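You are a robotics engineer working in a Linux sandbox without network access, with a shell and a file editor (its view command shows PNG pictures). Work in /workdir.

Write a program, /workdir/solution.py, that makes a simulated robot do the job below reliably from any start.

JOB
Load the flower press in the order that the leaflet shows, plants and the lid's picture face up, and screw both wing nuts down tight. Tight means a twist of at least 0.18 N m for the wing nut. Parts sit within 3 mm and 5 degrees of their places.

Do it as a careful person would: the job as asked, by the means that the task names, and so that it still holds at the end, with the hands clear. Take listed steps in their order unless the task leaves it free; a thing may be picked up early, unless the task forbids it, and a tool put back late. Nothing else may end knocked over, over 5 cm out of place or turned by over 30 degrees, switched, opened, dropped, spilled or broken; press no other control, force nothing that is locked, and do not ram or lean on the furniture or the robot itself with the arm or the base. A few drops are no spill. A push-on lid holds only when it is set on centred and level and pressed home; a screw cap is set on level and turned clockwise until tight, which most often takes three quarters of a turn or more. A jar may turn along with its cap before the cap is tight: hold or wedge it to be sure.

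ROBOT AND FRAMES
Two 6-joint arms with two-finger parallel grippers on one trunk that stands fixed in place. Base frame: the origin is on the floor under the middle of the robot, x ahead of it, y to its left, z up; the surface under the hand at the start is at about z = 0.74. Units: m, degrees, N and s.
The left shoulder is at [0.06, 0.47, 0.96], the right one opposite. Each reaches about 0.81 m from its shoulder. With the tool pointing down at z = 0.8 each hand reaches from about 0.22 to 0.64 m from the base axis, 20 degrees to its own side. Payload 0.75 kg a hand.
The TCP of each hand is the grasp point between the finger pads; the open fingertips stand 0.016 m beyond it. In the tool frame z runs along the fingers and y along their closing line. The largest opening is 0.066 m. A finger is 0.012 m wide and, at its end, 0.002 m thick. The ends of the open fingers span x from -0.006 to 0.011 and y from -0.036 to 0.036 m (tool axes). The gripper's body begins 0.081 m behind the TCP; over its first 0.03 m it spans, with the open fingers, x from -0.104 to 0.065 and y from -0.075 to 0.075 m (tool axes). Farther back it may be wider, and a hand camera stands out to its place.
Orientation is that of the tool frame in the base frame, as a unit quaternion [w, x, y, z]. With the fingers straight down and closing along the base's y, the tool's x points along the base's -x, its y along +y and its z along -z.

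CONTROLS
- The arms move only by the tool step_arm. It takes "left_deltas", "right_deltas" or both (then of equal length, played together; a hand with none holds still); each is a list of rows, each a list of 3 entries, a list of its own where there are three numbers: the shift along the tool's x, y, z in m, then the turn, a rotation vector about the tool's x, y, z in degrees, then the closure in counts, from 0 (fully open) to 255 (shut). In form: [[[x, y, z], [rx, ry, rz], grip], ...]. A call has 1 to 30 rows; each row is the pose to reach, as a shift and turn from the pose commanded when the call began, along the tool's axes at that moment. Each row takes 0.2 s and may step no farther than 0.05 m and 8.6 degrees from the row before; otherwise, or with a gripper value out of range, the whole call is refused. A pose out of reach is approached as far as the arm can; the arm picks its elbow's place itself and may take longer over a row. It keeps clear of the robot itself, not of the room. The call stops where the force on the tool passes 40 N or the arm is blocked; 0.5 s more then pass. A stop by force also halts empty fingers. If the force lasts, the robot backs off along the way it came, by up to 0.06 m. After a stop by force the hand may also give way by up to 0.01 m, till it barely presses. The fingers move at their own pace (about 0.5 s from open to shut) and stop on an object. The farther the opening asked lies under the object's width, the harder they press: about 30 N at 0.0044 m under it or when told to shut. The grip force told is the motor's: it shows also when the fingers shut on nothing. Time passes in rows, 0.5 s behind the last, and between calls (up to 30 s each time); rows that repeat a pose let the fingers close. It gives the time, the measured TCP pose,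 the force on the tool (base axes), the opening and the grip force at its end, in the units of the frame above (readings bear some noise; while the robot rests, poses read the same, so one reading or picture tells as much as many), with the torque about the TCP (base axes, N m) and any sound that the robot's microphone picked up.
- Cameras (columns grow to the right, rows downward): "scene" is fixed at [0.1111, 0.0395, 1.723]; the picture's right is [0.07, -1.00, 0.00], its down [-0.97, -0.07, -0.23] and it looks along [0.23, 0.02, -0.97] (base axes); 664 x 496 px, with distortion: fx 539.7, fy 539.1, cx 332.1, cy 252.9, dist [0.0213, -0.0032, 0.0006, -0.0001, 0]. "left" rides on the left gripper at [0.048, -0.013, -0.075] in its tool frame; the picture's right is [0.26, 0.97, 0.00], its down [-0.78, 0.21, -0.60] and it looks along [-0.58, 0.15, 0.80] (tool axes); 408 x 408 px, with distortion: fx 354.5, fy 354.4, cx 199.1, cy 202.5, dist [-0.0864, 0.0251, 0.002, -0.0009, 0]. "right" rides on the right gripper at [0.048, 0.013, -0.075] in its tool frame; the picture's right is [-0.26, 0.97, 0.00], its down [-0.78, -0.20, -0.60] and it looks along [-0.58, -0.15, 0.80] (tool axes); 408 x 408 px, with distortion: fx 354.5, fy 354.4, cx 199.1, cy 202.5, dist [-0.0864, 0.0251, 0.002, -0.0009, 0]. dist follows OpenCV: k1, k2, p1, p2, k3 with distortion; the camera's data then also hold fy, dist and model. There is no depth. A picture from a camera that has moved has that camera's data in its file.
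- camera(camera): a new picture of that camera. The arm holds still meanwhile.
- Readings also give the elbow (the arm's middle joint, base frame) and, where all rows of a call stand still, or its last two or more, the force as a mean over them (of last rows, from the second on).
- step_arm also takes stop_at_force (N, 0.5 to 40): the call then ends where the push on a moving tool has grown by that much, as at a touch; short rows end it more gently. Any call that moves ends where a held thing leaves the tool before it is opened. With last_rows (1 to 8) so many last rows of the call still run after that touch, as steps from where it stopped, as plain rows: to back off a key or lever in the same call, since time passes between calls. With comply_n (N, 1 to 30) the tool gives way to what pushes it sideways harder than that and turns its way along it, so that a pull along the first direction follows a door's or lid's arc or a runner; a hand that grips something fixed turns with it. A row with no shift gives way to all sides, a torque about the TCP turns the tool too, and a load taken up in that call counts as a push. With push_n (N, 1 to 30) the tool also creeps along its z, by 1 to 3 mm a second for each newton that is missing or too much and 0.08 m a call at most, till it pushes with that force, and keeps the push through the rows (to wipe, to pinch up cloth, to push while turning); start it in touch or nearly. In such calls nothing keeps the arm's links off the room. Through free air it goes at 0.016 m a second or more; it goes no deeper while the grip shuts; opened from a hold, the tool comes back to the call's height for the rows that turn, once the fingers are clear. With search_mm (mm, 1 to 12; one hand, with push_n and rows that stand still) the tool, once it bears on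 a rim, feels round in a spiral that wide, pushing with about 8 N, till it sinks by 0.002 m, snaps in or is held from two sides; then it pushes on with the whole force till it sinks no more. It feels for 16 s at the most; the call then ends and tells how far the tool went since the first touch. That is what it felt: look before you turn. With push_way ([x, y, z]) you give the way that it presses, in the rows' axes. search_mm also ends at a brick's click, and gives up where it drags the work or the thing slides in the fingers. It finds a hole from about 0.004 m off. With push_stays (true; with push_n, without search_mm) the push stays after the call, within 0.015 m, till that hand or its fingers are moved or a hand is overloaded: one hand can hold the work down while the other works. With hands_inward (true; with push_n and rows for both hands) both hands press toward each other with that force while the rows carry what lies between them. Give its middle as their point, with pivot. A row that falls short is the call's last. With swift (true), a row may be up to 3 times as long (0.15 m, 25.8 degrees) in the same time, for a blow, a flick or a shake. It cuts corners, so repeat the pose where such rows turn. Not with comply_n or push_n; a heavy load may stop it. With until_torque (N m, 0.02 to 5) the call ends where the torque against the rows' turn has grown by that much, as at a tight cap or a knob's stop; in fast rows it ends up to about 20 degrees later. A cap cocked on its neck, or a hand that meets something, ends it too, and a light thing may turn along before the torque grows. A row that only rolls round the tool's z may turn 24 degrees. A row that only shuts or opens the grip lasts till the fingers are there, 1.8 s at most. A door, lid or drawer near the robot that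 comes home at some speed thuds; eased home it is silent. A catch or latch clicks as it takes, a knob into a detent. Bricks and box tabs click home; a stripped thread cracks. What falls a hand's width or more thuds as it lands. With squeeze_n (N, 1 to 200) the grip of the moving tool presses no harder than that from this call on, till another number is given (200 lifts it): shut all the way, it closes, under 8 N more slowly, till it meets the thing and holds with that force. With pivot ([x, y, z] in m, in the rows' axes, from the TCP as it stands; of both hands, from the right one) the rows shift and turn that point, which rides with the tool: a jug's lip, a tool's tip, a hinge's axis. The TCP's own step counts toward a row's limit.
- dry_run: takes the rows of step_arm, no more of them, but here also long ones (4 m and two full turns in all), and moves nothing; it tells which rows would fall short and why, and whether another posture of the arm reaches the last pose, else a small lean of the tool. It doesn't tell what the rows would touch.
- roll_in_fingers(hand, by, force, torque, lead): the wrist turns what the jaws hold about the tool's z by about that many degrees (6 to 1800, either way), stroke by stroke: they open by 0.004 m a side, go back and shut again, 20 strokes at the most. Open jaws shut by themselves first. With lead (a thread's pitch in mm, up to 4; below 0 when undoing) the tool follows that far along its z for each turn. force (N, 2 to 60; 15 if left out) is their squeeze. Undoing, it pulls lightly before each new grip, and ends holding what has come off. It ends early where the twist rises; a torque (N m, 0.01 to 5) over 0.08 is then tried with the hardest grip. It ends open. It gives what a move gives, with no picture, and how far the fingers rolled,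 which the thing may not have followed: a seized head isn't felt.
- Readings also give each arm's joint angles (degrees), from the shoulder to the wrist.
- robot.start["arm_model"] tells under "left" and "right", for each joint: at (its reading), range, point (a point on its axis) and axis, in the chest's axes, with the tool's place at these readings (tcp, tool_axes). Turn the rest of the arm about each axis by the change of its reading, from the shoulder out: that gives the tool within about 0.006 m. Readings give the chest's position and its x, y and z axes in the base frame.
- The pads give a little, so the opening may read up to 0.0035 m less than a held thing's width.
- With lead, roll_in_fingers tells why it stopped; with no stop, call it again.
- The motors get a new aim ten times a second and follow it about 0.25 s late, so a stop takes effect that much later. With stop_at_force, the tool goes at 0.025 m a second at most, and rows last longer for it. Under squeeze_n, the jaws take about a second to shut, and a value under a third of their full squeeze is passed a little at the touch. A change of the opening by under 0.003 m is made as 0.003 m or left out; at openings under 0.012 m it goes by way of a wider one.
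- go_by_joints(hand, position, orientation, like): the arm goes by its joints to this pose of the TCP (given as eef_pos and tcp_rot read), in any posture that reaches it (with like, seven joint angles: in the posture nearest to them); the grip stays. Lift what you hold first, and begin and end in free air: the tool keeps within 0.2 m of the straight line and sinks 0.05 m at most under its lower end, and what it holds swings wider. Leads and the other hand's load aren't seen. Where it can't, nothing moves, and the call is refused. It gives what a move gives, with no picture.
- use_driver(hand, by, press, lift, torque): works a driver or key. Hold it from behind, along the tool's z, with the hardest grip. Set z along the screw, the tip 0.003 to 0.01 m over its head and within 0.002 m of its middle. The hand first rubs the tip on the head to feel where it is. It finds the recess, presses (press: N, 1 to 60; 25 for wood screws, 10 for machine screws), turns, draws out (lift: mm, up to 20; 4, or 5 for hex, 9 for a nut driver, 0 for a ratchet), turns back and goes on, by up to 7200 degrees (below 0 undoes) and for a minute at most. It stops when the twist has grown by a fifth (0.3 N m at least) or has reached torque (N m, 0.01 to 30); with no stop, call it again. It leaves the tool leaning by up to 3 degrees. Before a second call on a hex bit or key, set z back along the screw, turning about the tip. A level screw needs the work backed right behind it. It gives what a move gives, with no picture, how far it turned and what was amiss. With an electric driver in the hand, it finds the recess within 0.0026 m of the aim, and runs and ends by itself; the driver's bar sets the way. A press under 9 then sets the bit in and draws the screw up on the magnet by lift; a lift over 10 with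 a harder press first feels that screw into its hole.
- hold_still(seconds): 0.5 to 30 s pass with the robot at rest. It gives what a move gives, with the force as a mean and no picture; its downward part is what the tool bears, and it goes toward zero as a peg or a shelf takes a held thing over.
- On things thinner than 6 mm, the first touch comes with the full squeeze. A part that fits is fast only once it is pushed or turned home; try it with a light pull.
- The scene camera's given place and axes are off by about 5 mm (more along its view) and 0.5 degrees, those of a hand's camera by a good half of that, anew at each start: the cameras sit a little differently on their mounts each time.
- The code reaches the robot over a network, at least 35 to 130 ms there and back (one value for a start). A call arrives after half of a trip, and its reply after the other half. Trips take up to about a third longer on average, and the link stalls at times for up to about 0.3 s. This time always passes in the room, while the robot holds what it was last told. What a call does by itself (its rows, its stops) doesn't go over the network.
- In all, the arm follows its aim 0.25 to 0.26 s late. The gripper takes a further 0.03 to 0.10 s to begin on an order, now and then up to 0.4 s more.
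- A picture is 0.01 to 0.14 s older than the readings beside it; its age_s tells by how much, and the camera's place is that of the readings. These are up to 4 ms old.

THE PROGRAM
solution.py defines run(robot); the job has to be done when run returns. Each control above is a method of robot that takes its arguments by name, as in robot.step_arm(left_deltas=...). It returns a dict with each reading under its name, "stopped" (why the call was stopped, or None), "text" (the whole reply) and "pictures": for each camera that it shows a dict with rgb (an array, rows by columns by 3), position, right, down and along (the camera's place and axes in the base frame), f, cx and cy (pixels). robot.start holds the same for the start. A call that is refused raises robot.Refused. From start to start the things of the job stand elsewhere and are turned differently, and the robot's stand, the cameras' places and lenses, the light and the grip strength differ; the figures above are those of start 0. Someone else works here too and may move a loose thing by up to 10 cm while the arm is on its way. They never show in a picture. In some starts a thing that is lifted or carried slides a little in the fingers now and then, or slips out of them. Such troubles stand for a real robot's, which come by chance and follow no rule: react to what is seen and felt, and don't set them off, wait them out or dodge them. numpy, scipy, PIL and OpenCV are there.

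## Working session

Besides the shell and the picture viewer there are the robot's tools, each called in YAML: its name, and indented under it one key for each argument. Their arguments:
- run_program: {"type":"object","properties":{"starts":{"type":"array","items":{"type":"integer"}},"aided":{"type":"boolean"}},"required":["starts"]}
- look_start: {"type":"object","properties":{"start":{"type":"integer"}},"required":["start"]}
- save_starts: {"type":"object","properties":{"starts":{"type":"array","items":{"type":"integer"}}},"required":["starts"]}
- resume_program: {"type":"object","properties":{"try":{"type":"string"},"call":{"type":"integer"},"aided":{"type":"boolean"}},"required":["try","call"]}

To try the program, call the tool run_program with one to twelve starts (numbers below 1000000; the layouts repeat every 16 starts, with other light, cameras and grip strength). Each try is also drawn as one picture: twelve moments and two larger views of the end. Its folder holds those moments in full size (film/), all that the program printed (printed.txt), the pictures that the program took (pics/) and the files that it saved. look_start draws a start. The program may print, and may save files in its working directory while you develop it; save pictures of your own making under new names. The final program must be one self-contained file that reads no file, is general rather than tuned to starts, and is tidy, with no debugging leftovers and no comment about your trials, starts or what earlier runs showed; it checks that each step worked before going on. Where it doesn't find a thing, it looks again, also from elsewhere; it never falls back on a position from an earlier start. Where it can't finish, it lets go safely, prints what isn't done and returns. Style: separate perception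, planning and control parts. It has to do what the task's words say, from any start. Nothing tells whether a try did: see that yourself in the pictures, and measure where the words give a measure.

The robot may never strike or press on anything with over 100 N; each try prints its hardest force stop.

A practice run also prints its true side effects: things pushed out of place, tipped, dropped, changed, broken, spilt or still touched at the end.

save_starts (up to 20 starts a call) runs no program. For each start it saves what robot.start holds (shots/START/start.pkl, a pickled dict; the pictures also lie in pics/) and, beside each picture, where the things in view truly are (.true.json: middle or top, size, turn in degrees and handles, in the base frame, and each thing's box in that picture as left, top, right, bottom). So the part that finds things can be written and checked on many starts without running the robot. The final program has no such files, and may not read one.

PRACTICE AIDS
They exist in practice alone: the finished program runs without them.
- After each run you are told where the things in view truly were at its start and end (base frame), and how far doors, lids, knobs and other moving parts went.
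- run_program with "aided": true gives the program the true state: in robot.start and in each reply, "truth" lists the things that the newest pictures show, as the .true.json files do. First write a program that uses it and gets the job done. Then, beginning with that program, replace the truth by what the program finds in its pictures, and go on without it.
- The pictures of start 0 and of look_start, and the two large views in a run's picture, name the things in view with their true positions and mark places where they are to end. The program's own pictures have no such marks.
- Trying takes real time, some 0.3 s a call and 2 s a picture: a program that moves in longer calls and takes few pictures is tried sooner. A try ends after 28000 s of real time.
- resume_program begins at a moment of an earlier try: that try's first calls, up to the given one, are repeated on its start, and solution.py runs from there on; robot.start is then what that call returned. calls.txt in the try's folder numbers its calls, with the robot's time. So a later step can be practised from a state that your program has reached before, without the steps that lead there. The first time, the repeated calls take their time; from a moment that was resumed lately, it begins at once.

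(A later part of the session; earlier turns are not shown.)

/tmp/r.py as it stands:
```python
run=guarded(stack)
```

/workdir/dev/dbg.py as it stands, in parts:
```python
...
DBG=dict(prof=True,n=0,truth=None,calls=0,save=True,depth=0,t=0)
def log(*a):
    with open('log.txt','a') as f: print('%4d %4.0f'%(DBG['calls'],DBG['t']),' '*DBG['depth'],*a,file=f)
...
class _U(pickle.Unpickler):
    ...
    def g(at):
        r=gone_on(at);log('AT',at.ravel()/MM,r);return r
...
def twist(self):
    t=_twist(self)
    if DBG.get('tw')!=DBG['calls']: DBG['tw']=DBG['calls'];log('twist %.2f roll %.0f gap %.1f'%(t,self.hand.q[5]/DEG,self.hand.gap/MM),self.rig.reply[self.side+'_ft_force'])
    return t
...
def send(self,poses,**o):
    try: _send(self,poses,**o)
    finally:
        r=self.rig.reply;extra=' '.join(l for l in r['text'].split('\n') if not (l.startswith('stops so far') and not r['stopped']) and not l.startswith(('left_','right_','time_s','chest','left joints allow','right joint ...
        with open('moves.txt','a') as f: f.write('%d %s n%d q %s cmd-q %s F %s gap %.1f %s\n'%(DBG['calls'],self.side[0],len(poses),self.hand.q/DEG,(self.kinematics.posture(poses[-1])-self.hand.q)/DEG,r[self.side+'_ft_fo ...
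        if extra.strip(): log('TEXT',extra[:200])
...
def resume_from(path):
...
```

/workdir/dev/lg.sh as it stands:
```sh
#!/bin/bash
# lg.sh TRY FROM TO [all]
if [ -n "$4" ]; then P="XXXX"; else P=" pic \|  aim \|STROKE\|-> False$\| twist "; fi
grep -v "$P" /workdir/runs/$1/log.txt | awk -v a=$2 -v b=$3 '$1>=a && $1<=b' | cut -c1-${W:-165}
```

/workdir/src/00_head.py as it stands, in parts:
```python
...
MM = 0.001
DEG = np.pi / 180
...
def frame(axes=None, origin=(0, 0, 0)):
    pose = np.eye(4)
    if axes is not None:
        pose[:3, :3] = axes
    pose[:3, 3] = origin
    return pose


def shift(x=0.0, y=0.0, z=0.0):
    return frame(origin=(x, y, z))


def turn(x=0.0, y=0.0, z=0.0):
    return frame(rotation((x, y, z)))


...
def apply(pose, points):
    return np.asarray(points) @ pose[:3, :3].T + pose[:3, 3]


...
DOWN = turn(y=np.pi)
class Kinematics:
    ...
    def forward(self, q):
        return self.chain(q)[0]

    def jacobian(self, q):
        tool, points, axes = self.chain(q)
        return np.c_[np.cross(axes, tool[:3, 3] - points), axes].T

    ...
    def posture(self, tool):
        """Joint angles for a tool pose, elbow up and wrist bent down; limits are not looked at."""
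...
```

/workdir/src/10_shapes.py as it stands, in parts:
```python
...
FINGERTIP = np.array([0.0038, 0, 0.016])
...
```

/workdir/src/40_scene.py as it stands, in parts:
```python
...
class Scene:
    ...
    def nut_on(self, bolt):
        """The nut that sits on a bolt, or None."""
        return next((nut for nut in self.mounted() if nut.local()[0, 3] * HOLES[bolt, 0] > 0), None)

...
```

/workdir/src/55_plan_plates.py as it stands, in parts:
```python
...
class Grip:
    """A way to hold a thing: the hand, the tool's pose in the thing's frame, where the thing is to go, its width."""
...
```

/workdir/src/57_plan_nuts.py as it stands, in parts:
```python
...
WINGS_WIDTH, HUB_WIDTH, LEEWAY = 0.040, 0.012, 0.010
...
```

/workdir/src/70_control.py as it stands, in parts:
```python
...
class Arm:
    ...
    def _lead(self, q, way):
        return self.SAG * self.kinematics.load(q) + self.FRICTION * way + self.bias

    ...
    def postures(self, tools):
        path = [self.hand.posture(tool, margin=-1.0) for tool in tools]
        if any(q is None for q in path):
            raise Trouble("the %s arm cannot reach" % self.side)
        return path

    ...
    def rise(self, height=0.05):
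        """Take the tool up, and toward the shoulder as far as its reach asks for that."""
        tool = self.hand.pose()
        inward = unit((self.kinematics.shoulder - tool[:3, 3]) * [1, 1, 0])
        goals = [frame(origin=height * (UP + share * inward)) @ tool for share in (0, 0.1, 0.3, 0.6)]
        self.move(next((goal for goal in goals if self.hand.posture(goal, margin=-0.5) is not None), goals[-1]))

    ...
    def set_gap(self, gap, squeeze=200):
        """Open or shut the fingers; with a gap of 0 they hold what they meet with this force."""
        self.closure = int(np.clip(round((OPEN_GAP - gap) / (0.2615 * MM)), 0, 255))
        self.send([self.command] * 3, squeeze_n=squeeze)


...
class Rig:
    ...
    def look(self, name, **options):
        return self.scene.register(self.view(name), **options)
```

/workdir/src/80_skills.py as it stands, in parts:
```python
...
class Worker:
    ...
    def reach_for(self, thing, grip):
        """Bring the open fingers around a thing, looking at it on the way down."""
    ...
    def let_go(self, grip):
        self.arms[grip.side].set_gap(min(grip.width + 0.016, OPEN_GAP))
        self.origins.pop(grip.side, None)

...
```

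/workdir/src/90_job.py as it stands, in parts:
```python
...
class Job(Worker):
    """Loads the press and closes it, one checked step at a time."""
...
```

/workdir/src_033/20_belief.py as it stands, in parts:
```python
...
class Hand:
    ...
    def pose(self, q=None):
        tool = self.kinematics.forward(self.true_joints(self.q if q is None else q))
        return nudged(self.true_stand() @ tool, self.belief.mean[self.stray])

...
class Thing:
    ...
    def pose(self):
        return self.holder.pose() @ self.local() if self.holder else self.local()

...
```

View /workdir/view/m.png

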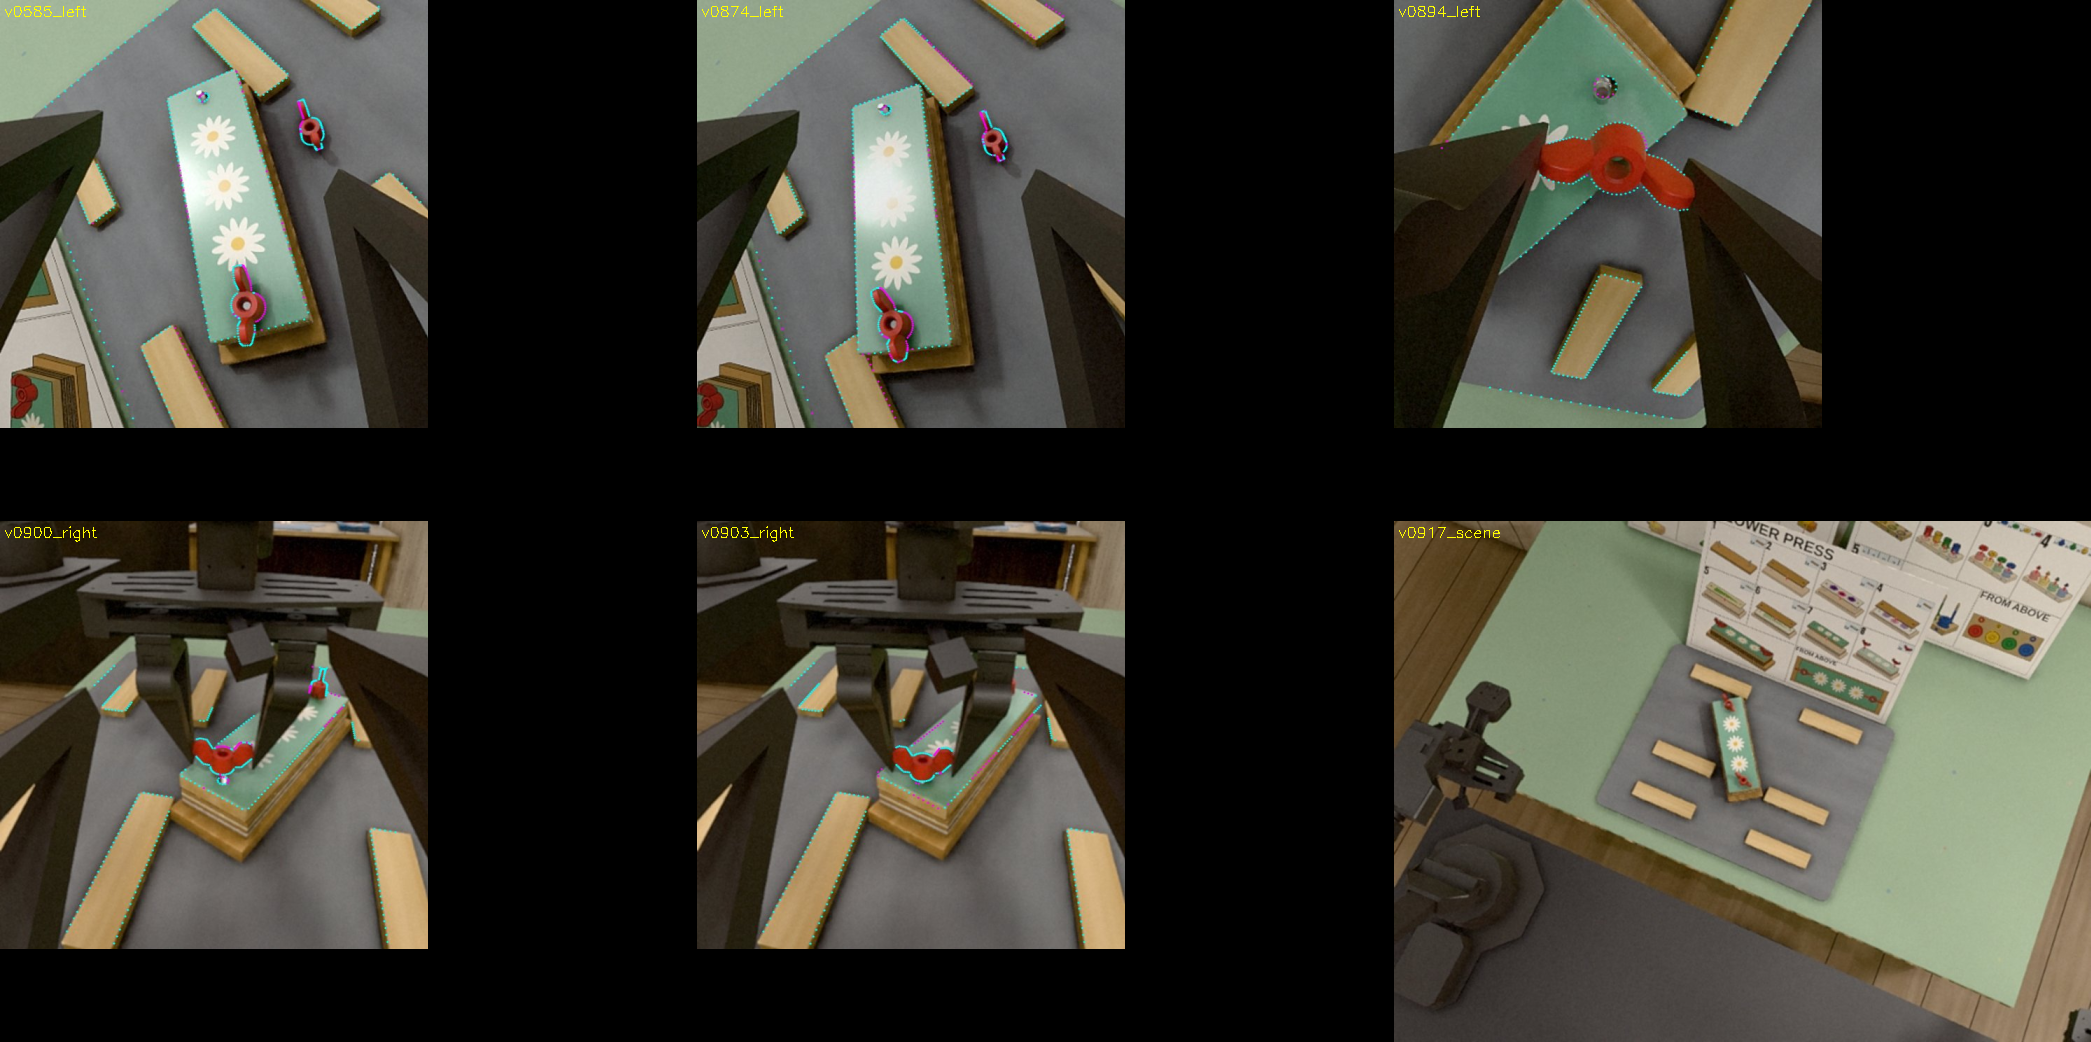

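```bash
cd /workdir; ls runs/040_start17/pics | head -5; ls runs/040_start17/pics | wc -l; for r in runs/03[3-9]* runs/040*; do echo $r $(grep -m1 "START_NUT" $r/log.txt | cut -c1-12) $(grep -m1 "TIGHTEN" $r/log.txt | cut -c1-12) $(tail -1 $r/calls.txt | cut -c1-40); done; sed -n 1,3p runs/040_start17/moves.txt; awk '$1>=555 && $1<=582' runs/040_start17/moves.txt | cut -c1-170
```

```text
000_left.json
000_left.png
000_right.json
000_right.png
000_scene.json
604
runs/033_start1 564 1383.8 s step_arm
runs/033_start2 696 1660.1 s step_arm
runs/033_start4 998 2208.7 s step_arm
runs/033_start5 490 1074 S 616 1389 818 1845.5 s step_arm
runs/033_start6 729 1410 S 846 1710 1031 2105.0 s step_arm
runs/033_start8 396 1211.4 s step_arm
runs/034_start2 381 264.9 s step_arm
runs/034_start4 381 266.3 s step_arm
runs/035_start4 272 319.2 s step_arm
runs/036_start4 339 262.6 s go_by_joints
runs/037_start2 265 577.4 s step_arm
runs/037_start4 265 579.1 s step_arm
runs/038_start1 492 965.2 s step_arm
runs/038_start2 492 941.3 s step_arm
runs/038_start4 492 943.9 s step_arm
runs/039_start2 14 20.1 s step_arm
runs/040_start17 392 848 S 570 1320 1053 2392.7 s step_arm
runs/040_start18 826 1939 S 968 2279 1194 2813.5 s step_arm
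runs/040_start20 596 1591.2 s step_arm
runs/040_start24 530 1223 S 673 1579 1029 2405.2 s step_arm
1 l n23 q [ -0.8 -38.9 134.1   0.9  83.4  -1.1] cmd-q [ 0.5 -0.   0.1 -0.8  0.1  0.7] F [1.8, -1.5, 0.7] gap 66.0 
2 r n24 q [ -0.4 -37.6 133.4   1.3  83.3  -0.6] cmd-q [ 1.3 -0.3 -0.2 -1.4  0.6  1.4] F [1.2, -0.7, 1.0] gap 66.0 
3 r n3 q [ -1.1 -39.  134.4   1.1  83.5  -1.2] cmd-q [ 0.9  0.1 -0.2 -1.3  0.3  1. ] F [1.6, 1.0, 0.7] gap 66.0 
555 l n2 q [26.3 42.8 73.3  0.4 64.8 90.3] cmd-q [-0.2 -0.4 -0.1 -0.7  0.2  0.2] F [-2.8, 1.3, -1.0] gap 56.0 
556 l n2 q [26.3 42.8 73.4 -0.4 65.3 90.5] cmd-q [ 0.2 -1.2  0.8 -0.5 -0.3  0.8] F [1.2, -0.8, -0.9] gap 56.0 
557 l n3 q [26.3 42.8 73.4 -0.4 65.2 91. ] cmd-q [ 0.2 -1.2  0.7 -0.6 -0.2  0.3] F [2.7, -0.9, 0.7] gap 38.8 
558 l n24 q [26.8 43.  72.9 -0.4 64.7 -2.3] cmd-q [ 0.2 -1.3  0.5 -0.5 -0.2 -0.3] F [2.0, -2.4, -2.7] gap 38.8 
559 l n23 q [ 27.3  42.4  74.1  -0.   63.9 -88.6] cmd-q [-0.3 -1.4  0.8 -0.3 -0.3 -0.6] F [4.3, -2.5, -2.2] gap 38.8 
560 l n3 q [ 27.3  42.4  74.1  -0.1  64.  -88.6] cmd-q [-0.3 -1.4  0.8 -0.3 -0.4 -0.7] F [0.2, -1.0, 0.3] gap 56.0 
562 l n24 q [26.6 43.5 72.2 -0.2 65.6 76.5] cmd-q [-0.3 -1.4  0.6 -0.5 -0.1  0.8] F [3.5, -2.5, -0.3] gap 56.0 
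563 l n3 q [26.6 43.2 72.7 -0.1 65.5 90.1] cmd-q [-0.3 -1.3  0.4 -0.5 -0.2  0.8] F [2.3, -1.7, -0.8] gap 56.0 
565 l n3 q [26.4 42.8 73.8  0.2 64.2 90.9] cmd-q [-0.3 -1.5  0.7 -0.5 -0.   0.5] F [3.7, -2.2, -1.5] gap 56.0 
566 l n2 q [26.1 42.7 73.4  0.1 65.4 90.9] cmd-q [-0.2 -1.4  0.1 -0.8 -0.4 -0. ] F [-0.6, -0.7, -1.3] gap 56.0 
567 l n2 q [26.2 42.7 73.8 -0.3 64.5 90.9] cmd-q [ 0.3  0.   0.7 -0.5 -0.3 -0.1] F [1.5, -0.1, 0.3] gap 56.0 
568 l n2 q [26.2 42.7 73.8 -0.1 64.8 90.8] cmd-q [ 0.3  0.  -0.3 -0.2  0.  -0. ] F [-2.2, 1.0, 0.2] gap 56.0 
569 l n3 q [26.2 42.7 73.7  0.5 65.  90.5] cmd-q [ 0.3 -0.  -0.1 -0.7 -0.2  0.2] F [-3.9, 2.0, 0.9] gap 38.8 
570 l n24 q [26.6 43.9 71.4 -0.2 66.6 23.7] cmd-q [  0.6  -0.7   0.9  -0.8  -0.7 -26.2] F [-1.2, 0.7, 0.0] gap 38.8 stopped in row 18 (left hand): the torque grew by the 
571 l n3 q [26.6 43.9 71.4 -0.2 66.7 24. ] cmd-q [-0.   0.   0.  -0.  -0.2 -0.3] F [-2.4, 1.2, -0.2] gap 38.4 
572 l n3 q [26.6 43.9 71.4 -0.2 66.5 21.2] cmd-q [ 0.1  0.   0.  -0.1  0.1 -1.4] F [-0.5, -0.9, 0.0] gap 38.4 
573 l n3 q [26.7 43.9 71.4 -0.3 66.4 17.5] cmd-q [ 0.   0.  -0.  -0.1  0.2 -1.6] F [-0.9, -0.6, -0.4] gap 38.4 
574 l n3 q [26.7 43.9 71.4 -0.4 66.4 13.5] cmd-q [ 0.1  0.  -0.1 -0.   0.2 -1.5] F [0.7, -2.0, -0.3] gap 38.4 
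575 l n3 q [26.7 43.9 71.4 -0.4 66.4  9.6] cmd-q [ 0.2  0.  -0.  -0.1  0.2 -1.5] F [2.8, -0.7, -0.3] gap 38.4 
576 l n3 q [26.7 43.9 71.4 -0.4 66.2  5.7] cmd-q [ 0.2  0.  -0.  -0.2  0.3 -1.6] F [2.0, -1.3, -0.4] gap 38.4 
577 l n3 q [26.7 43.9 71.5 -0.4 66.1  1.7] cmd-q [ 0.3  0.  -0.1 -0.3  0.4 -1.5] F [0.9, -0.6, 0.0] gap 38.4 
578 l n3 q [26.7 43.9 71.5 -0.4 66.1 -2.1] cmd-q [ 0.3  0.  -0.  -0.4  0.4 -1.6] F [1.1, -0.3, 0.0] gap 38.4 
579 l n3 q [26.8 43.9 71.4 -0.8 66.5 -2.7] cmd-q [ 0.3 -0.   0.   0.1 -0.  -1. ] F [-1.5, 0.2, 0.4] gap 55.6 
580 l n8 q [26.7 39.  68.5 -0.8 73.  -2.6] cmd-q [-0.1 -1.1 -0.8  0.2  0.4 -0.4] F [-0.8, 0.4, -2.4] gap 55.6 
581 l n3 q [26.7 39.  68.4 -0.8 73.  -2.6] cmd-q [-0.1 -1.  -0.7  0.1  0.4 -0.4] F [0.6, -0.7, -1.9] gap 65.6 
582 l n19 q [ 7.2 38.9 81.3 59.3 85.  18.4] cmd-q [-0.3  0.8 -0.3 -0.   0.7  0.5] F [1.2, -0.3, 0.5] gap 65.6 grep: runs/034_start2/log.txt: No such file or directory
grep: runs/034_start2/log.txt: No such file or directory
grep: runs/034_start4/log.txt: No such file or directory
grep: runs/034_start4/log.txt: No such file or directory
grep: runs/035_start4/log.txt: No such file or directory
grep: runs/035_start4/log.txt: No such file or directory
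grep: runs/036_start4/log.txt: No such file or directory
grep: runs/036_start4/log.txt: No such file or directory
grep: runs/037_start2/log.txt: No such file or directory
grep: runs/037_start2/log.txt: No such file or directory
grep: runs/037_start4/log.txt: No such file or directory
grep: runs/037_start4/log.txt: No such file or directory
grep: runs/038_start1/log.txt: No such file or directory
grep: runs/038_start1/log.txt: No such file or directory
grep: runs/038_start2/log.txt: No such file or directory
grep: runs/038_start2/log.txt: No such file or directory
grep: runs/038_start4/log.txt: No such file or directory
grep: runs/038_start4/log.txt: No such file or directory
grep: runs/039_start2/log.txt: No such file or directory
grep: runs/039_start2/log.txt: No such file or directory
```

```bash
cd /workdir; W=220 dev/lg.sh 040_start24 0 5000 a | grep -v "miss \| pic \|  aim \|SEAT\|-> True\|FIND_PRESS" | awk '$1>=230' | grep -v "vs .*y-\?[0-3] t[0-9]*/[0-9]*$" | cut -c1-170 | head -150
```

```text
 230  575  LOAD grip(left w56 lean8 x-15 c1.4)->[507 116 770] t0 lean8 fern@[416   7 757] t0
 230  575    TAKE fern@[416   7 757] t0 grip(left w56 lean8 x-15 c1.4)->[507 116 770] t0 lean8
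 246  602    HOLD_OVER_BOLTS fern@[416   6 799] t0 grip(left w56 lean8 x-15 c1.4)->[507 116 770] t0 lean8 [-0. -0. 36.] 
 260  628    AT [ 0.6  1.  -3.1  0.6  0.8 -3.4] True
 265  634  LOAD grip(left w56 lean8 x-15 c1.5)->[509 115 774] t0 lean8 card@[585 238 759] t0
 265  634    TAKE card@[585 238 759] t0 grip(left w56 lean8 x-15 c1.5)->[509 115 774] t0 lean8
 282  663    HOLD_OVER_BOLTS card@[584 239 800] t1 grip(left w56 lean8 x-15 c1.5)->[509 115 774] t0 lean8 [-0. -0. 38.] 
 288  681      _SEARCH base@[509 114 758] t0 [508.7 114.5 758.3] 
 299  700    AT [ 0.1  0.1 -4.2  0.1  0.4 -4.8] True
 304  706  PUT_ASIDE lid@[ 469 -166  752] t0 13.065299971778568
 304  706    TAKE lid@[ 469 -166  752] t0 grip(right w56 lean8 x0 c2.1)->[326   7 767] t0 lean8
 320  742    SET_DOWN lid@[ 470 -168  793] t1 grip(right w56 lean8 x0 c2.1)->[326   7 767] t0 lean8
 328  756  SURVEY
 351  824  => base@[511 113 758] t0 lid@[325   4 767] t0 nut@[461 264 756] t113 nut@[ 516 -125  746] t80
 351  824  LOAD grip(left w56 lean8 x0 c1.4)->[511 113 786] t0 lean8 lid@[325   4 767] t0
 351  824    TAKE lid@[325   4 767] t0 grip(left w56 lean8 x0 c1.4)->[511 113 786] t0 lean8
 367  859    HOLD_OVER_BOLTS lid@[328   2 810] t1 grip(left w56 lean8 x0 c1.4)->[511 113 786] t0 lean8 [ 0.  0. 46.] 
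 385  899    AT [-0.1  0.4 -0.3 -0.1  1.1 -0.8] False
 386  901    HOLD_OVER_BOLTS lid@[509 116 805] t1 grip(left w56 lean8 x0 c1.4)->[511 113 786] t0 lean8 [ 0.  0. 46.] 
 409  941    AT [ 1.2  0.  -4.5  1.2  0.5 -4.7] True
 414  947  EXAMINE nut@[460 264 756] t108
 423  974  => nut@[461 264 759] t118
 423  974  EXAMINE nut@[ 516 -125  748] t90
 433 1006  => nut@[ 517 -125  748] t95
 433 1006  MOVE_NUT nut@[461 264 758] t118 left
 433 1006    TAKE nut@[461 264 758] t118 grip(left w40 lean82 x-0 c13.2)->[412 266 758] t21 lean61
 452 1041    SET_DOWN nut@[458 267 802] t116 grip(left w40 lean79 x-0 c5.9)->[412 326 749] t21 lean58
 456 1054      _SEARCH nut@[405 322 786] t22 [404.5 323.6 785.9] 
 456 1054        vs nut[-3 -5  0] y5 t18/22
 461 1064  EXAMINE nut@[412 326 749] t21
 467 1077  => nut@[413 338 746] t12
 467 1077    vs nut[-3 -1  0] y-7 t12/0
 467 1077  MOVE_NUT nut@[413 338 746] t12 left
 467 1077    TAKE nut@[413 338 746] t12 grip(left w40 lean6 x-0 c0.6)->[290 121 746] t0 lean6
 472 1091        vs nut[-3 -1  0] y-6 t12/0
 474 1094        vs nut[-3  0  0] y-5 t11/0
 481 1102    SET_DOWN nut@[414 337 792] t1 grip(left w40 lean4 x0 c0.0)->[290 121 746] t0 lean4
 489 1121  EXAMINE nut@[290 121 746] t0
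 497 1146  => nut@[291 121 746] t0
 497 1146  MOVE_NUT nut@[ 516 -125  749] t94 left
 497 1146    TAKE nut@[ 516 -125  749] t94 grip(right w40 lean64 x0 c5.2)->[367 121 748] t14 lean50
 513 1178    SET_DOWN nut@[ 519 -126  790] t95 grip(right w40 lean65 x1 c3.6)->[367 121 748] t14 lean51
 521 1197  EXAMINE nut@[367 121 748] t14
 530 1223  => nut@[366 120 746] t0
 530 1223  START_NUT nut@[291 121 746] t0 0 left
 530 1223    TAKE nut@[291 121 746] t0 grip(left w40 lean0 x0 c0.0)
 547 1248    HOLD_OVER_BOLTS nut@[289 123 790] t2 grip(left w40 lean0 x0 c0.0) [-76.   0.  34.] 
 562 1279    AT [ 0.3  0.2 -0.3] True
 568 1303  SCREW_DOWN 0 left
 577 1316    STROKE left
 579 1331      twist 0.06 roll -90 gap 38.8 [0.8, -2.2, 0.5]
 579 1331    -> False
 589 1346    STROKE left
 591 1358      twist 0.08 roll -90 gap 38.8 [3.1, -1.3, -0.1]
 591 1358    -> False
 601 1373    STROKE left
 603 1388      twist 0.04 roll -89 gap 38.8 [1.4, -0.2, -1.8]
 603 1388    -> False
 612 1402    STROKE left
 614 1416      twist 0.05 roll -90 gap 38.8 [1.4, -0.5, -2.4]
 614 1416    -> False
 623 1430    STROKE left
 625 1443      twist 0.08 roll -90 gap 38.8 [2.5, -1.9, -2.2]
 625 1443    -> False
 632 1456    STROKE left
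 634 1468      twist 0.04 roll -89 gap 38.8 [1.6, -3.2, -1.8]
 634 1468    -> False
 644 1483    STROKE left
 646 1497      twist 0.09 roll -90 gap 38.8 [-0.1, -0.8, -2.4]
 646 1497    -> False
 652 1508    STROKE left
 654 1521      twist 0.08 roll -91 gap 38.8 [1.1, -1.4, -0.4]
 654 1521    -> False
 662 1534    STROKE left
 664 1549      twist 0.05 roll -89 gap 38.8 [1.7, -0.5, 0.6]
 664 1549    -> False
 671 1561    STROKE left
 673 1579      TEXT stopped in row 21 (left hand): the held thing left the tool; the commanded pose is now the measured one
 673 1579    TIGHTEN grip(left w40 lean0 x0 c0.0)
 675 1581      twist 0.07 roll -89 gap 4.0 [-0.4, -0.4, 0.5]
 675 1581    -> False
 675 1581    !! the left hand does not hold what it should
 675 1581  PRINT Trying again, as the left hand does not hold what it should
 675 1581  RECOVER
 681 1591  SURVEY
 705 1661  => base@[522 152 758] t0 nut@[367 120 746] t2 nut@[515 228 786] t2
 705 1661  EXAMINE nut@[367 120 746] t2
 712 1697  => nut@[366 120 746] t0
 712 1697  EXAMINE nut@[515 228 786] t2
 717 1707  => nut@[515 228 786] t1
 717 1707  SCREW_DOWN 0 left
 730 1728    STROKE left
 731 1737      TEXT stopped in row 24 (left hand): the torque grew by the amount asked; the commanded pose is now the measured one
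 731 1737    TIGHTEN grip(left w40 lean0 x0 c0.0)
 733 1739      twist 0.17 roll -66 gap 38.4 [0.0, -0.5, -0.5]
 734 1740      twist 0.14 roll -71 gap 38.4 [0.2, -0.5, 0.0]
 735 1742      twist 0.08 roll -74 gap 38.4 [2.3, -1.1, 0.6]
 736 1743      twist 0.12 roll -78 gap 38.4 [2.5, -0.8, 2.8]
 737 1744      twist 0.12 roll -82 gap 38.4 [3.0, -1.8, 3.0]
 738 1745      twist 0.21 roll -86 gap 38.4 [0.7, -2.1, 0.1]
 739 1746      twist 0.13 roll -90 gap 38.4 [2.3, -1.3, 1.1]
 740 1748      twist 0.28 roll -94 gap 38.4 [3.8, -2.7, 0.4]
 741 1749      twist 0.23 roll -99 gap 38.4 [4.3, -2.9, 0.7]
 742 1750      twist 0.10 roll -103 gap 38.4 [2.8, -2.1, 1.9]
 743 1751      twist 0.15 roll -107 gap 38.4 [2.9, -2.2, 0.1]
 744 1752      twist 0.22 roll -111 gap 37.6 [3.3, -1.8, -0.5]
 744 1752    -> False
 754 1770    STROKE left
 755 1771      TEXT stopped in row 3 (left hand): the torque grew by the amount asked; the commanded pose is now the measured one
 755 1771    TIGHTEN grip(left w40 lean0 x0 c0.0)
 757 1773      twist 0.26 roll 80 gap 38.4 [1.9, -2.1, -0.8]
 758 1775      twist 0.11 roll 76 gap 38.4 [-0.6, 1.0, -0.6]
 759 1776      twist 0.13 roll 72 gap 38.4 [0.8, -0.7, -1.5]
 760 1777      twist 0.30 roll 68 gap 38.4 [-1.7, -0.6, -2.3]
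 761 1778      twist 0.25 roll 64 gap 38.4 [0.0, -0.8, 0.9]
 762 1779      twist 0.10 roll 60 gap 38.4 [-1.8, 0.3, -0.4]
 763 1781      twist 0.26 roll 56 gap 38.4 [-2.5, -1.6, -1.7]
 764 1782      twist 0.11 roll 52 gap 38.4 [-0.8, -0.2, -0.6]
 765 1783      twist 0.06 roll 47 gap 38.0 [-0.1, -0.4, -0.1]
 766 1784      twist 0.08 roll 44 gap 37.6 [-1.0, 0.0, -1.1]
 766 1784    -> False
 768 1786    _SEARCH base@[523 150 758] t0 [522.7 149.6 758. ] 
 768 1786      -> False
 768 1786    -> False
 768 1786      vs base[ 61 -16   0] y52 t0/0 nut[-2  6  0] y-17 t0/0
 768 1786    !! the base is not where it was
 768 1786  PRINT Trying again, as the base is not where it was
 768 1786  RECOVER
 774 1797  SURVEY
 796 1862  => base@[460 167 758] t0 nut@[361 121 746] t6 nut@[512 221 787] t2
 796 1862  EXAMINE nut@[361 121 746] t6
 802 1896  => nut@[361 122 746] t0
 802 1896  EXAMINE nut@[512 221 787] t2
 807 1905  => nut@[512 221 786] t1
 807 1905  SCREW_DOWN 0 left
 819 1922    STROKE left
 820 1923      TEXT stopped in row 3 (left hand): the torque grew by the amount asked; the commanded pose is now the measured one
 820 1923    TIGHTEN grip(left w40 lean0 x0 c0.0)
 822 1926      twist 0.13 roll 56 gap 37.2 [-1.6, 1.1, -1.1]
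 823 1927      twist 0.09 roll 52 gap 37.2 [-3.7, 0.6, -1.2]
 824 1928      twist 0.10 roll 48 gap 37.2 [-1.3, 0.6, 0.3]
 825 1929      twist 0.12 roll 45 gap 37.2 [-1.3, 1.6, -0.7]
 826 1930      twist 0.08 roll 41 gap 37.2 [-2.3, 1.1, -1.6]
 827 1932      twist 0.07 roll 36 gap 37.2 [0.0, -0.6, -1.1]
 828 1933      twist 0.13 roll 33 gap 37.2 [-2.4, 0.0, -1.7]
 829 1934      twist 0.15 roll 29 gap 37.2 [-0.9, 0.5, -1.2]
 830 1935      twist 0.14 roll 25 gap 37.2 [-2.9, 1.9, -1.4]
 831 1936      twist 0.14 roll 21 gap 37.2 [-2.2, 1.9, -2.6]
 832 1938      twist 0.16 roll 17 gap 37.2 [-2.4, 1.3, -0.4]
 833 1939      twist 0.23 roll 14 gap 37.2 [-2.2, 0.0, -1.6]
```

```bash
cd /workdir; cat dev/r.py; cat dev/build.sh; ls runs/040_start24/s07*; cat > dev/x1.py <<'EOF'

resume_from('/workdir/runs/040_start24/s0717.pkl')
X=dict(hub=True,push=20,step=4,n=60,limit=0.45)
def T(job):
    t=job.rig.reply.get('truth');t=(t['things'] if isinstance(t,dict) else t) or []
    o=[]
    for x in t:
        if x['name'] in('flower press base','flower press board') or (x['name']=='wing nut' and x['centre'][2]>.78): o.append('%s %s y%.1f'%(x['name'][-5:],(np.array(x['centre'])*1000).round(1),x['yaw']))
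    return ' | '.join(o)
def run(robot):
    job=Job(robot);scene=job.scene;side='left';arm=job.arms[side];nut=scene.nut_on(0);h=arm.hand
    def rep(tag):
        r=job.rig.reply;log(tag,'tw %.2f roll %.1f gap %.1f F'%(r[side+'_ft_torque'][2],h.q[5]/DEG,h.gap/MM),r[side+'_ft_force'],'g%.0f'%r[side+'_grasp_force'],'z%.1f'%(apply(h.pose(),FINGERTIP)[2]/MM),T(job))
    yaws=(0,np.pi) if X['hub'] else (np.pi/2,-np.pi/2)
    grips=[Grip(side,shift(z=0.004 if X['hub'] else 0.005)@turn(z=y)@DOWN@frame(origin=-FINGERTIP),width=0.016 if X['hub'] else WINGS_WIDTH) for y in yaws]
    grip=max(grips,key=lambda g:h.posture(nut.pose()@g.tool)[5] if h.posture(nut.pose()@g.tool) is not None else -9)
    job.reach_for(nut,grip);job.rig.look('scene');rep('at')
    arm.set_gap(0,200);rep('shut');job.rig.look(side);job.rig.look('scene')
    tool=h.pose();pivot=apply(tool,FINGERTIP);K=arm.kinematics
    def cmd(angle,F):
        q=arm.postures([frame(origin=pivot)@turn(z=-angle)@frame(origin=-pivot)@tool])[0]
        way=np.array([0,0,0,0,0,-1.])*(angle>0)
        return K.forward(q+arm._lead(q,way)+arm.SAG*F*K.jacobian(q)[2])
    try:
        for F in np.linspace(0,X['push'],3)[1:]:
            arm.send([cmd(0,F)]*3);rep('push %.0f'%F)
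        for i in range(1,X['n']):
            arm.send([cmd(i*X['step']*DEG,X['push'])]*3);rep('turn')
            if arm.twist()>X['limit'] or h.q[5]<-160*DEG: break
        arm.send([cmd(i*X['step']*DEG,0)]*3);rep('unpush')
    except Trouble as e: log('!!',e)
    job.rig.look(side);job.let_go(grip);rep('open');arm.rise();job.rig.look(side);job.rig.look('scene');log(DBG['truth'])
EOF
dev/build.sh dev/dbg.py dev/x1.py
```

```text
resume_from('/workdir/runs/029_start6/s0500.pkl')
#!/bin/bash
# usage: build.sh [extra dev files...]
cd /workdir; cat src/*.py "$@" > solution.py; python3 -c "import ast;ast.parse(open('/workdir/solution.py').read())" && wc -l solution.py
runs/040_start24/s0705.pkl
runs/040_start24/s0712.pkl
runs/040_start24/s0717.pkl
runs/040_start24/s0796.pkl
2705 solution.py
```

resume_program:
  try: "040_start24"
  call: 717
  aided: true

```text
start 24: the program ran to its end; ended at 1806 s after 81 calls; force stops 0; side effects: none; picture: runs/041_start24/film.png
truly, at the start (base frame, m): flower press base middle [0.501, 0.112, 0.769], turned -90.0 degrees; corrugated card middle [0.327, 0.229, 0.757], turned -89.0 degrees; pansy blotter middle [0.325, -0.002, 0.765], turned -91.0 degrees; corrugated card middle [0.415, 0.228, 0.757], turned -92.0 degrees; fern blotter middle [0.414, -0.003, 0.765], turned -89.0 degrees; corrugated card middle [0.587, 0.227, 0.757], turned -89.0 degrees; flower press lid middle [0.372, -0.108, 0.756], turned 29.0 degrees; wing nut middle [0.473, 0.252, 0.753], turned 78.0 degrees; wing nut middle [0.509, -0.127, 0.747], turned -146.0 degrees; flower press board middle [0.451, 0.113, 0.747], turned -90.0 degrees
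truly, at the end (base frame, m): flower press base middle [0.464, 0.16, 0.769], turned -130.0 degrees; corrugated card middle [0.463, 0.159, 0.766], turned -130.0 degrees; pansy blotter middle [0.463, 0.159, 0.763], turned -130.0 degrees; corrugated card middle [0.463, 0.159, 0.76], turned -130.0 degrees; fern blotter middle [0.463, 0.159, 0.769], turned -130.0 degrees; corrugated card middle [0.463, 0.16, 0.772], turned -130.0 degrees; flower press lid middle [0.463, 0.159, 0.78], turned 51.0 degrees; wing nut middle [0.512, 0.218, 0.796], turned 53.0 degrees; wing nut middle [0.368, 0.111, 0.756], turned 106.0 degrees; flower press board middle [0.451, 0.113, 0.747], turned -90.0 degrees; flower press leaflet middle [0.74, 0.055, 0.873], turned -90.0 degrees; giraffe leaflet middle [0.939, 0.28, 0.873], turned -90.0 degrees
```

```bash
cd /workdir; cat runs/041_start24/log.txt | cut -c1-200 | head -90
```

```text
 722 1717  pic left 0.86 182 | lid 30/30 nut 66/93
 722 1717  pic scene 0.94 734 | base 70/75 lid 101/104 nut 81/102 nut 30/44
 722 1717    vs base[-2  1  0] y1 t0/0
 724 1720  pic left 0.79 139 | lid 26/26 nut 58/90
 724 1720    vs base[-2  1  0] y1 t0/0
 727 1723  pic left 0.79 112 | lid 20/21 nut 64/89
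 728 1723  pic scene 0.93 673 | base 63/70 lid 94/96 nut 83/102
 728 1723  at tw 0.00 roll 108.8 gap 26.4 F [-0.1, 0.0, 1.0] g0 z790.4  base [525. 142. 769.] y-85.0 | g nut [518. 217. 796.] y-99.0 | board [451. 113. 747.] y-90.0
 729 1725  shut tw 0.02 roll 108.7 gap 14.4 F [0.9, -1.0, 6.0] g25 z790.0  base [524. 142. 769.] y-85.0 | g nut [518. 217. 796.] y-99.0 | board [451. 113. 747.] y-90.0
 730 1725  pic left 0.65 66 | lid 17/22 nut 23/41
 731 1725  pic scene 0.95 686 | base 66/70 lid 95/96 nut 87/102
 732 1727  push 10 tw 0.02 roll 108.6 gap 14.4 F [-0.2, 0.4, 7.4] g25 z789.5  base [524. 142. 769.] y-85.0 | g nut [518. 217. 796.] y-98.0 | board [451. 113. 747.] y-90.0
 733 1728  push 20 tw 0.05 roll 108.6 gap 14.4 F [1.8, -1.3, 9.9] g25 z789.2  base [524. 142. 769.] y-85.0 | g nut [518. 217. 796.] y-98.0 | board [451. 113. 747.] y-90.0
 734 1729  turn tw 0.02 roll 105.1 gap 14.4 F [0.0, -0.6, 9.6] g25 z789.2  base [524. 142. 769.] y-85.0 | g nut [517. 218. 796.] y-100.0 | board [451. 113. 747.] y-90.0
 734 1729  twist 0.02 roll 105 gap 14.4 [0.0, -0.6, 9.6]
 735 1730  turn tw 0.02 roll 101.3 gap 14.4 F [1.1, -0.8, 8.1] g25 z789.0  base [524. 142. 769.] y-85.0 | g nut [517. 218. 796.] y-103.0 | board [451. 113. 747.] y-90.0
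 735 1730  twist 0.02 roll 101 gap 14.4 [1.1, -0.8, 8.1]
 736 1732  turn tw 0.05 roll 96.9 gap 14.4 F [1.6, -1.2, 12.1] g25 z789.0  base [524. 142. 769.] y-85.0 | g nut [517. 218. 796.] y-106.0 | board [451. 113. 747.] y-90.0
 736 1732  twist 0.05 roll 97 gap 14.4 [1.6, -1.2, 12.1]
 737 1733  turn tw 0.01 roll 93.3 gap 14.4 F [1.4, -0.7, 10.2] g25 z788.8  base [523. 142. 769.] y-85.0 | g nut [517. 218. 796.] y-108.0 | board [451. 113. 747.] y-90.0
 737 1733  twist 0.01 roll 93 gap 14.4 [1.4, -0.7, 10.2]
 738 1734  turn tw 0.01 roll 89.0 gap 14.4 F [0.8, -0.4, 9.7] g25 z788.6  base [523. 142. 769.] y-85.0 | g nut [516. 218. 796.] y-110.0 | board [451. 113. 747.] y-90.0
 738 1734  twist 0.01 roll 89 gap 14.4 [0.8, -0.4, 9.7]
 739 1735  turn tw -0.01 roll 85.3 gap 14.4 F [-0.4, -0.8, 10.2] g25 z788.1  base [523. 142. 769.] y-85.0 | g nut [516. 218. 796.] y-111.0 | board [451. 113. 747.] y-90.0
 739 1735  twist -0.01 roll 85 gap 14.4 [-0.4, -0.8, 10.2]
 740 1736  turn tw -0.01 roll 81.4 gap 14.0 F [-1.4, 1.2, 8.4] g25 z787.6  base [523. 143. 769.] y-85.0 | g nut [516. 218. 796.] y-110.0 | board [451. 113. 747.] y-90.0
 740 1736  twist -0.01 roll 81 gap 14.0 [-1.4, 1.2, 8.4]
 741 1738  turn tw -0.02 roll 77.3 gap 14.0 F [0.9, -1.0, 9.1] g25 z786.8  base [522. 143. 769.] y-85.0 | g nut [516. 218. 796.] y-110.0 | board [451. 113. 747.] y-90.0
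 741 1738  twist -0.02 roll 77 gap 14.0 [0.9, -1.0, 9.1]
 742 1739  turn tw 0.04 roll 73.3 gap 14.0 F [2.6, 0.4, 10.6] g25 z786.4  base [522. 143. 769.] y-85.0 | g nut [515. 218. 796.] y-112.0 | board [451. 113. 747.] y-90.0
 742 1739  twist 0.04 roll 73 gap 14.0 [2.6, 0.4, 10.6]
 743 1740  turn tw 0.11 roll 70.0 gap 14.0 F [0.5, -1.4, 9.9] g25 z786.1  base [522. 143. 769.] y-85.0 | g nut [515. 218. 796.] y-115.0 | board [451. 113. 747.] y-90.0
 743 1740  twist 0.11 roll 70 gap 14.0 [0.5, -1.4, 9.9]
 744 1741  turn tw 0.10 roll 65.7 gap 14.0 F [0.7, 0.7, 7.8] g25 z786.0  base [521. 143. 769.] y-85.0 | g nut [515. 219. 796.] y-119.0 | board [451. 113. 747.] y-90.0
 744 1741  twist 0.10 roll 66 gap 14.0 [0.7, 0.7, 7.8]
 745 1742  turn tw 0.08 roll 61.8 gap 14.0 F [1.2, -0.7, 9.8] g25 z785.7  base [521. 143. 769.] y-85.0 | g nut [515. 219. 796.] y-122.0 | board [451. 113. 747.] y-90.0
 745 1742  twist 0.08 roll 62 gap 14.0 [1.2, -0.7, 9.8]
 746 1744  turn tw 0.12 roll 58.1 gap 14.0 F [-0.4, 0.3, 6.4] g25 z785.8  base [521. 143. 769.] y-85.0 | g nut [515. 219. 796.] y-126.0 | board [451. 113. 747.] y-90.0
 746 1744  twist 0.12 roll 58 gap 14.0 [-0.4, 0.3, 6.4]
 747 1745  turn tw 0.08 roll 54.3 gap 14.0 F [-1.2, -0.3, 7.2] g25 z785.9  base [521. 143. 769.] y-85.0 | g nut [515. 219. 796.] y-130.0 | board [451. 113. 747.] y-90.0
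 747 1745  twist 0.08 roll 54 gap 14.0 [-1.2, -0.3, 7.2]
 748 1746  turn tw 0.07 roll 49.7 gap 14.0 F [0.9, -0.9, 9.1] g25 z785.9  base [521. 143. 769.] y-85.0 | g nut [515. 219. 796.] y-135.0 | board [451. 113. 747.] y-90.0
 748 1746  twist 0.07 roll 50 gap 14.0 [0.9, -0.9, 9.1]
 749 1747  turn tw 0.13 roll 46.4 gap 14.0 F [-1.2, 0.0, 7.2] g25 z785.9  base [521. 143. 769.] y-85.0 | g nut [515. 219. 796.] y-138.0 | board [451. 113. 747.] y-90.0
 749 1747  twist 0.13 roll 46 gap 14.0 [-1.2, 0.0, 7.2]
 750 1748  turn tw 0.11 roll 42.5 gap 14.0 F [-0.7, 0.3, 6.9] g25 z785.8  base [521. 143. 769.] y-85.0 | g nut [514. 219. 796.] y-142.0 | board [451. 113. 747.] y-90.0
 750 1748  twist 0.11 roll 43 gap 14.0 [-0.7, 0.3, 6.9]
 751 1750  turn tw 0.10 roll 38.6 gap 14.0 F [-1.6, 0.3, 6.8] g25 z785.7  base [521. 144. 769.] y-85.0 | g nut [514. 219. 796.] y-146.0 | board [451. 113. 747.] y-90.0
 751 1750  twist 0.10 roll 39 gap 14.0 [-1.6, 0.3, 6.8]
 752 1751  turn tw 0.07 roll 34.2 gap 14.0 F [-0.3, -0.4, 8.7] g25 z785.7  base [521. 144. 769.] y-85.0 | g nut [514. 219. 796.] y-151.0 | board [451. 113. 747.] y-90.0
 752 1751  twist 0.07 roll 34 gap 14.0 [-0.3, -0.4, 8.7]
 753 1752  turn tw 0.07 roll 30.5 gap 14.0 F [-0.4, -1.3, 5.8] g25 z785.8  base [521. 144. 769.] y-85.0 | g nut [514. 219. 796.] y-154.0 | board [451. 113. 747.] y-90.0
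 753 1752  twist 0.07 roll 31 gap 14.0 [-0.4, -1.3, 5.8]
 754 1753  turn tw 0.05 roll 26.4 gap 14.0 F [0.9, -0.5, 8.1] g25 z785.7  base [521. 144. 769.] y-85.0 | g nut [514. 219. 796.] y-159.0 | board [451. 113. 747.] y-90.0
 754 1753  twist 0.05 roll 26 gap 14.0 [0.9, -0.5, 8.1]
 755 1755  turn tw 0.10 roll 22.7 gap 14.0 F [-0.6, -0.3, 7.3] g25 z785.8  base [521. 144. 769.] y-85.0 | g nut [514. 219. 796.] y-162.0 | board [451. 113. 747.] y-90.0
 755 1755  twist 0.10 roll 23 gap 14.0 [-0.6, -0.3, 7.3]
 756 1756  turn tw 0.07 roll 18.7 gap 14.0 F [-0.8, -0.2, 8.4] g25 z785.7  base [521. 144. 769.] y-85.0 | g nut [514. 220. 796.] y-167.0 | board [451. 113. 747.] y-90.0
 756 1756  twist 0.07 roll 19 gap 14.0 [-0.8, -0.2, 8.4]
 757 1757  turn tw 0.10 roll 14.4 gap 14.0 F [-0.3, 0.6, 8.4] g26 z785.7  base [521. 144. 769.] y-85.0 | g nut [514. 220. 796.] y-171.0 | board [451. 113. 747.] y-90.0
 757 1757  twist 0.10 roll 14 gap 14.0 [-0.3, 0.6, 8.4]
 758 1758  turn tw 0.08 roll 10.6 gap 14.0 F [0.5, -0.7, 10.7] g26 z785.6  base [521. 144. 769.] y-85.0 | g nut [514. 220. 796.] y-175.0 | board [451. 113. 747.] y-90.0
 758 1758  twist 0.08 roll 11 gap 14.0 [0.5, -0.7, 10.7]
 759 1759  turn tw 0.04 roll 6.6 gap 14.0 F [0.1, -0.3, 9.0] g25 z785.7  base [521. 144. 769.] y-85.0 | g nut [514. 220. 796.] y-179.0 | board [451. 113. 747.] y-90.0
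 759 1759  twist 0.04 roll 7 gap 14.0 [0.1, -0.3, 9.0]
 760 1761  turn tw 0.04 roll 2.8 gap 14.0 F [1.7, -0.6, 11.9] g25 z785.6  base [521. 144. 769.] y-85.0 | g nut [514. 220. 796.] y177.0 | board [451. 113. 747.] y-90.0
 760 1761  twist 0.04 roll 3 gap 14.0 [1.7, -0.6, 11.9]
 761 1762  turn tw 0.09 roll -1.2 gap 14.0 F [0.2, -0.3, 9.8] g25 z785.5  base [521. 144. 769.] y-85.0 | g nut [514. 220. 796.] y173.0 | board [451. 113. 747.] y-90.0
 761 1762  twist 0.09 roll -1 gap 14.0 [0.2, -0.3, 9.8]
 762 1763  turn tw 0.09 roll -5.3 gap 14.0 F [0.2, -0.2, 9.4] g25 z785.5  base [521. 144. 769.] y-85.0 | g nut [514. 220. 796.] y169.0 | board [451. 113. 747.] y-90.0
 762 1763  twist 0.09 roll -5 gap 14.0 [0.2, -0.2, 9.4]
 763 1764  turn tw 0.04 roll -9.2 gap 14.0 F [2.0, 0.2, 11.3] g25 z785.4  base [521. 144. 769.] y-85.0 | g nut [514. 220. 796.] y165.0 | board [451. 113. 747.] y-90.0
 763 1764  twist 0.04 roll -9 gap 14.0 [2.0, 0.2, 11.3]
 764 1765  turn tw 0.11 roll -13.0 gap 14.0 F [-0.5, -0.6, 8.5] g25 z785.5  base [521. 144. 769.] y-85.0 | g nut [514. 220. 796.] y161.0 | board [451. 113. 747.] y-90.0
 764 1765  twist 0.11 roll -13 gap 14.0 [-0.5, -0.6, 8.5]
 765 1767  turn tw 0.11 roll -17.3 gap 14.0 F [1.7, -1.3, 10.0] g25 z785.4  base [521. 144. 769.] y-85.0 | g nut [515. 220. 796.] y157.0 | board [451. 113. 747.] y-90.0
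 765 1767  twist 0.11 roll -17 gap 14.0 [1.7, -1.3, 10.0]
 766 1768  turn tw 0.11 roll -21.1 gap 14.0 F [0.9, -0.8, 12.2] g25 z785.3  base [521. 144. 769.] y-85.0 | g nut [515. 220. 796.] y153.0 | board [451. 113. 747.] y-90.0
 766 1768  twist 0.11 roll -21 gap 14.0 [0.9, -0.8, 12.2]
 767 1769  turn tw 0.12 roll -25.0 gap 14.0 F [-0.5, -0.7, 6.5] g25 z785.4  base [521. 144. 769.] y-85.0 | g nut [515. 220. 796.] y149.0 | board [451. 113. 747.] y-90.0
 767 1769  twist 0.12 roll -25 gap 14.0 [-0.5, -0.7, 6.5]
 768 1770  turn tw 0.04 roll -29.1 gap 14.0 F [1.2, -0.3, 9.4] g25 z785.3  base [521. 144. 769.] y-85.0 | g nut [515. 220. 796.] y145.0 | board [451. 113. 747.] y-90.0
 768 1770  twist 0.04 roll -29 gap 14.0 [1.2, -0.3, 9.4]
 769 1771  turn tw 0.05 roll -33.2 gap 14.0 F [2.1, -1.3, 10.9] g25 z785.3  base [521. 144. 769.] y-85.0 | g nut [515. 220. 796.] y141.0 | board [451. 113. 747.] y-90.0
 769 1771  twist 0.05 roll -33 gap 14.0 [2.1, -1.3, 10.9]
 770 1773  turn tw 0.10 roll -37.2 gap 14.0 F [0.4, -0.5, 11.8] g25 z785.4  base [521. 144. 769.] y-85.0 | g nut [515. 220. 796.] y137.0 | board [451. 113. 747.] y-90.0
 770 1773  twist 0.10 roll -37 gap 14.0 [0.4, -0.5, 11.8]
 771 1774  turn tw 0.06 roll -41.0 gap 14.0 F [1.6, -1.7, 10.4] g25 z785.3  base [521. 144. 769.] y-85.0 | g nut [515. 220. 796.] y133.0 | board [451. 113. 747.] y-90.0
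 771 1774  twist 0.06 roll -41 gap 14.0 [1.6, -1.7, 10.4]
 772 1775  turn tw 0.09 roll -45.1 gap 14.0 F [1.5, -1.0, 11.6] g25 z785.2  base [521. 144. 769.] y-85.0 | g nut [515. 220. 796.] y129.0 | board [451. 113. 747.] y-90.0
```

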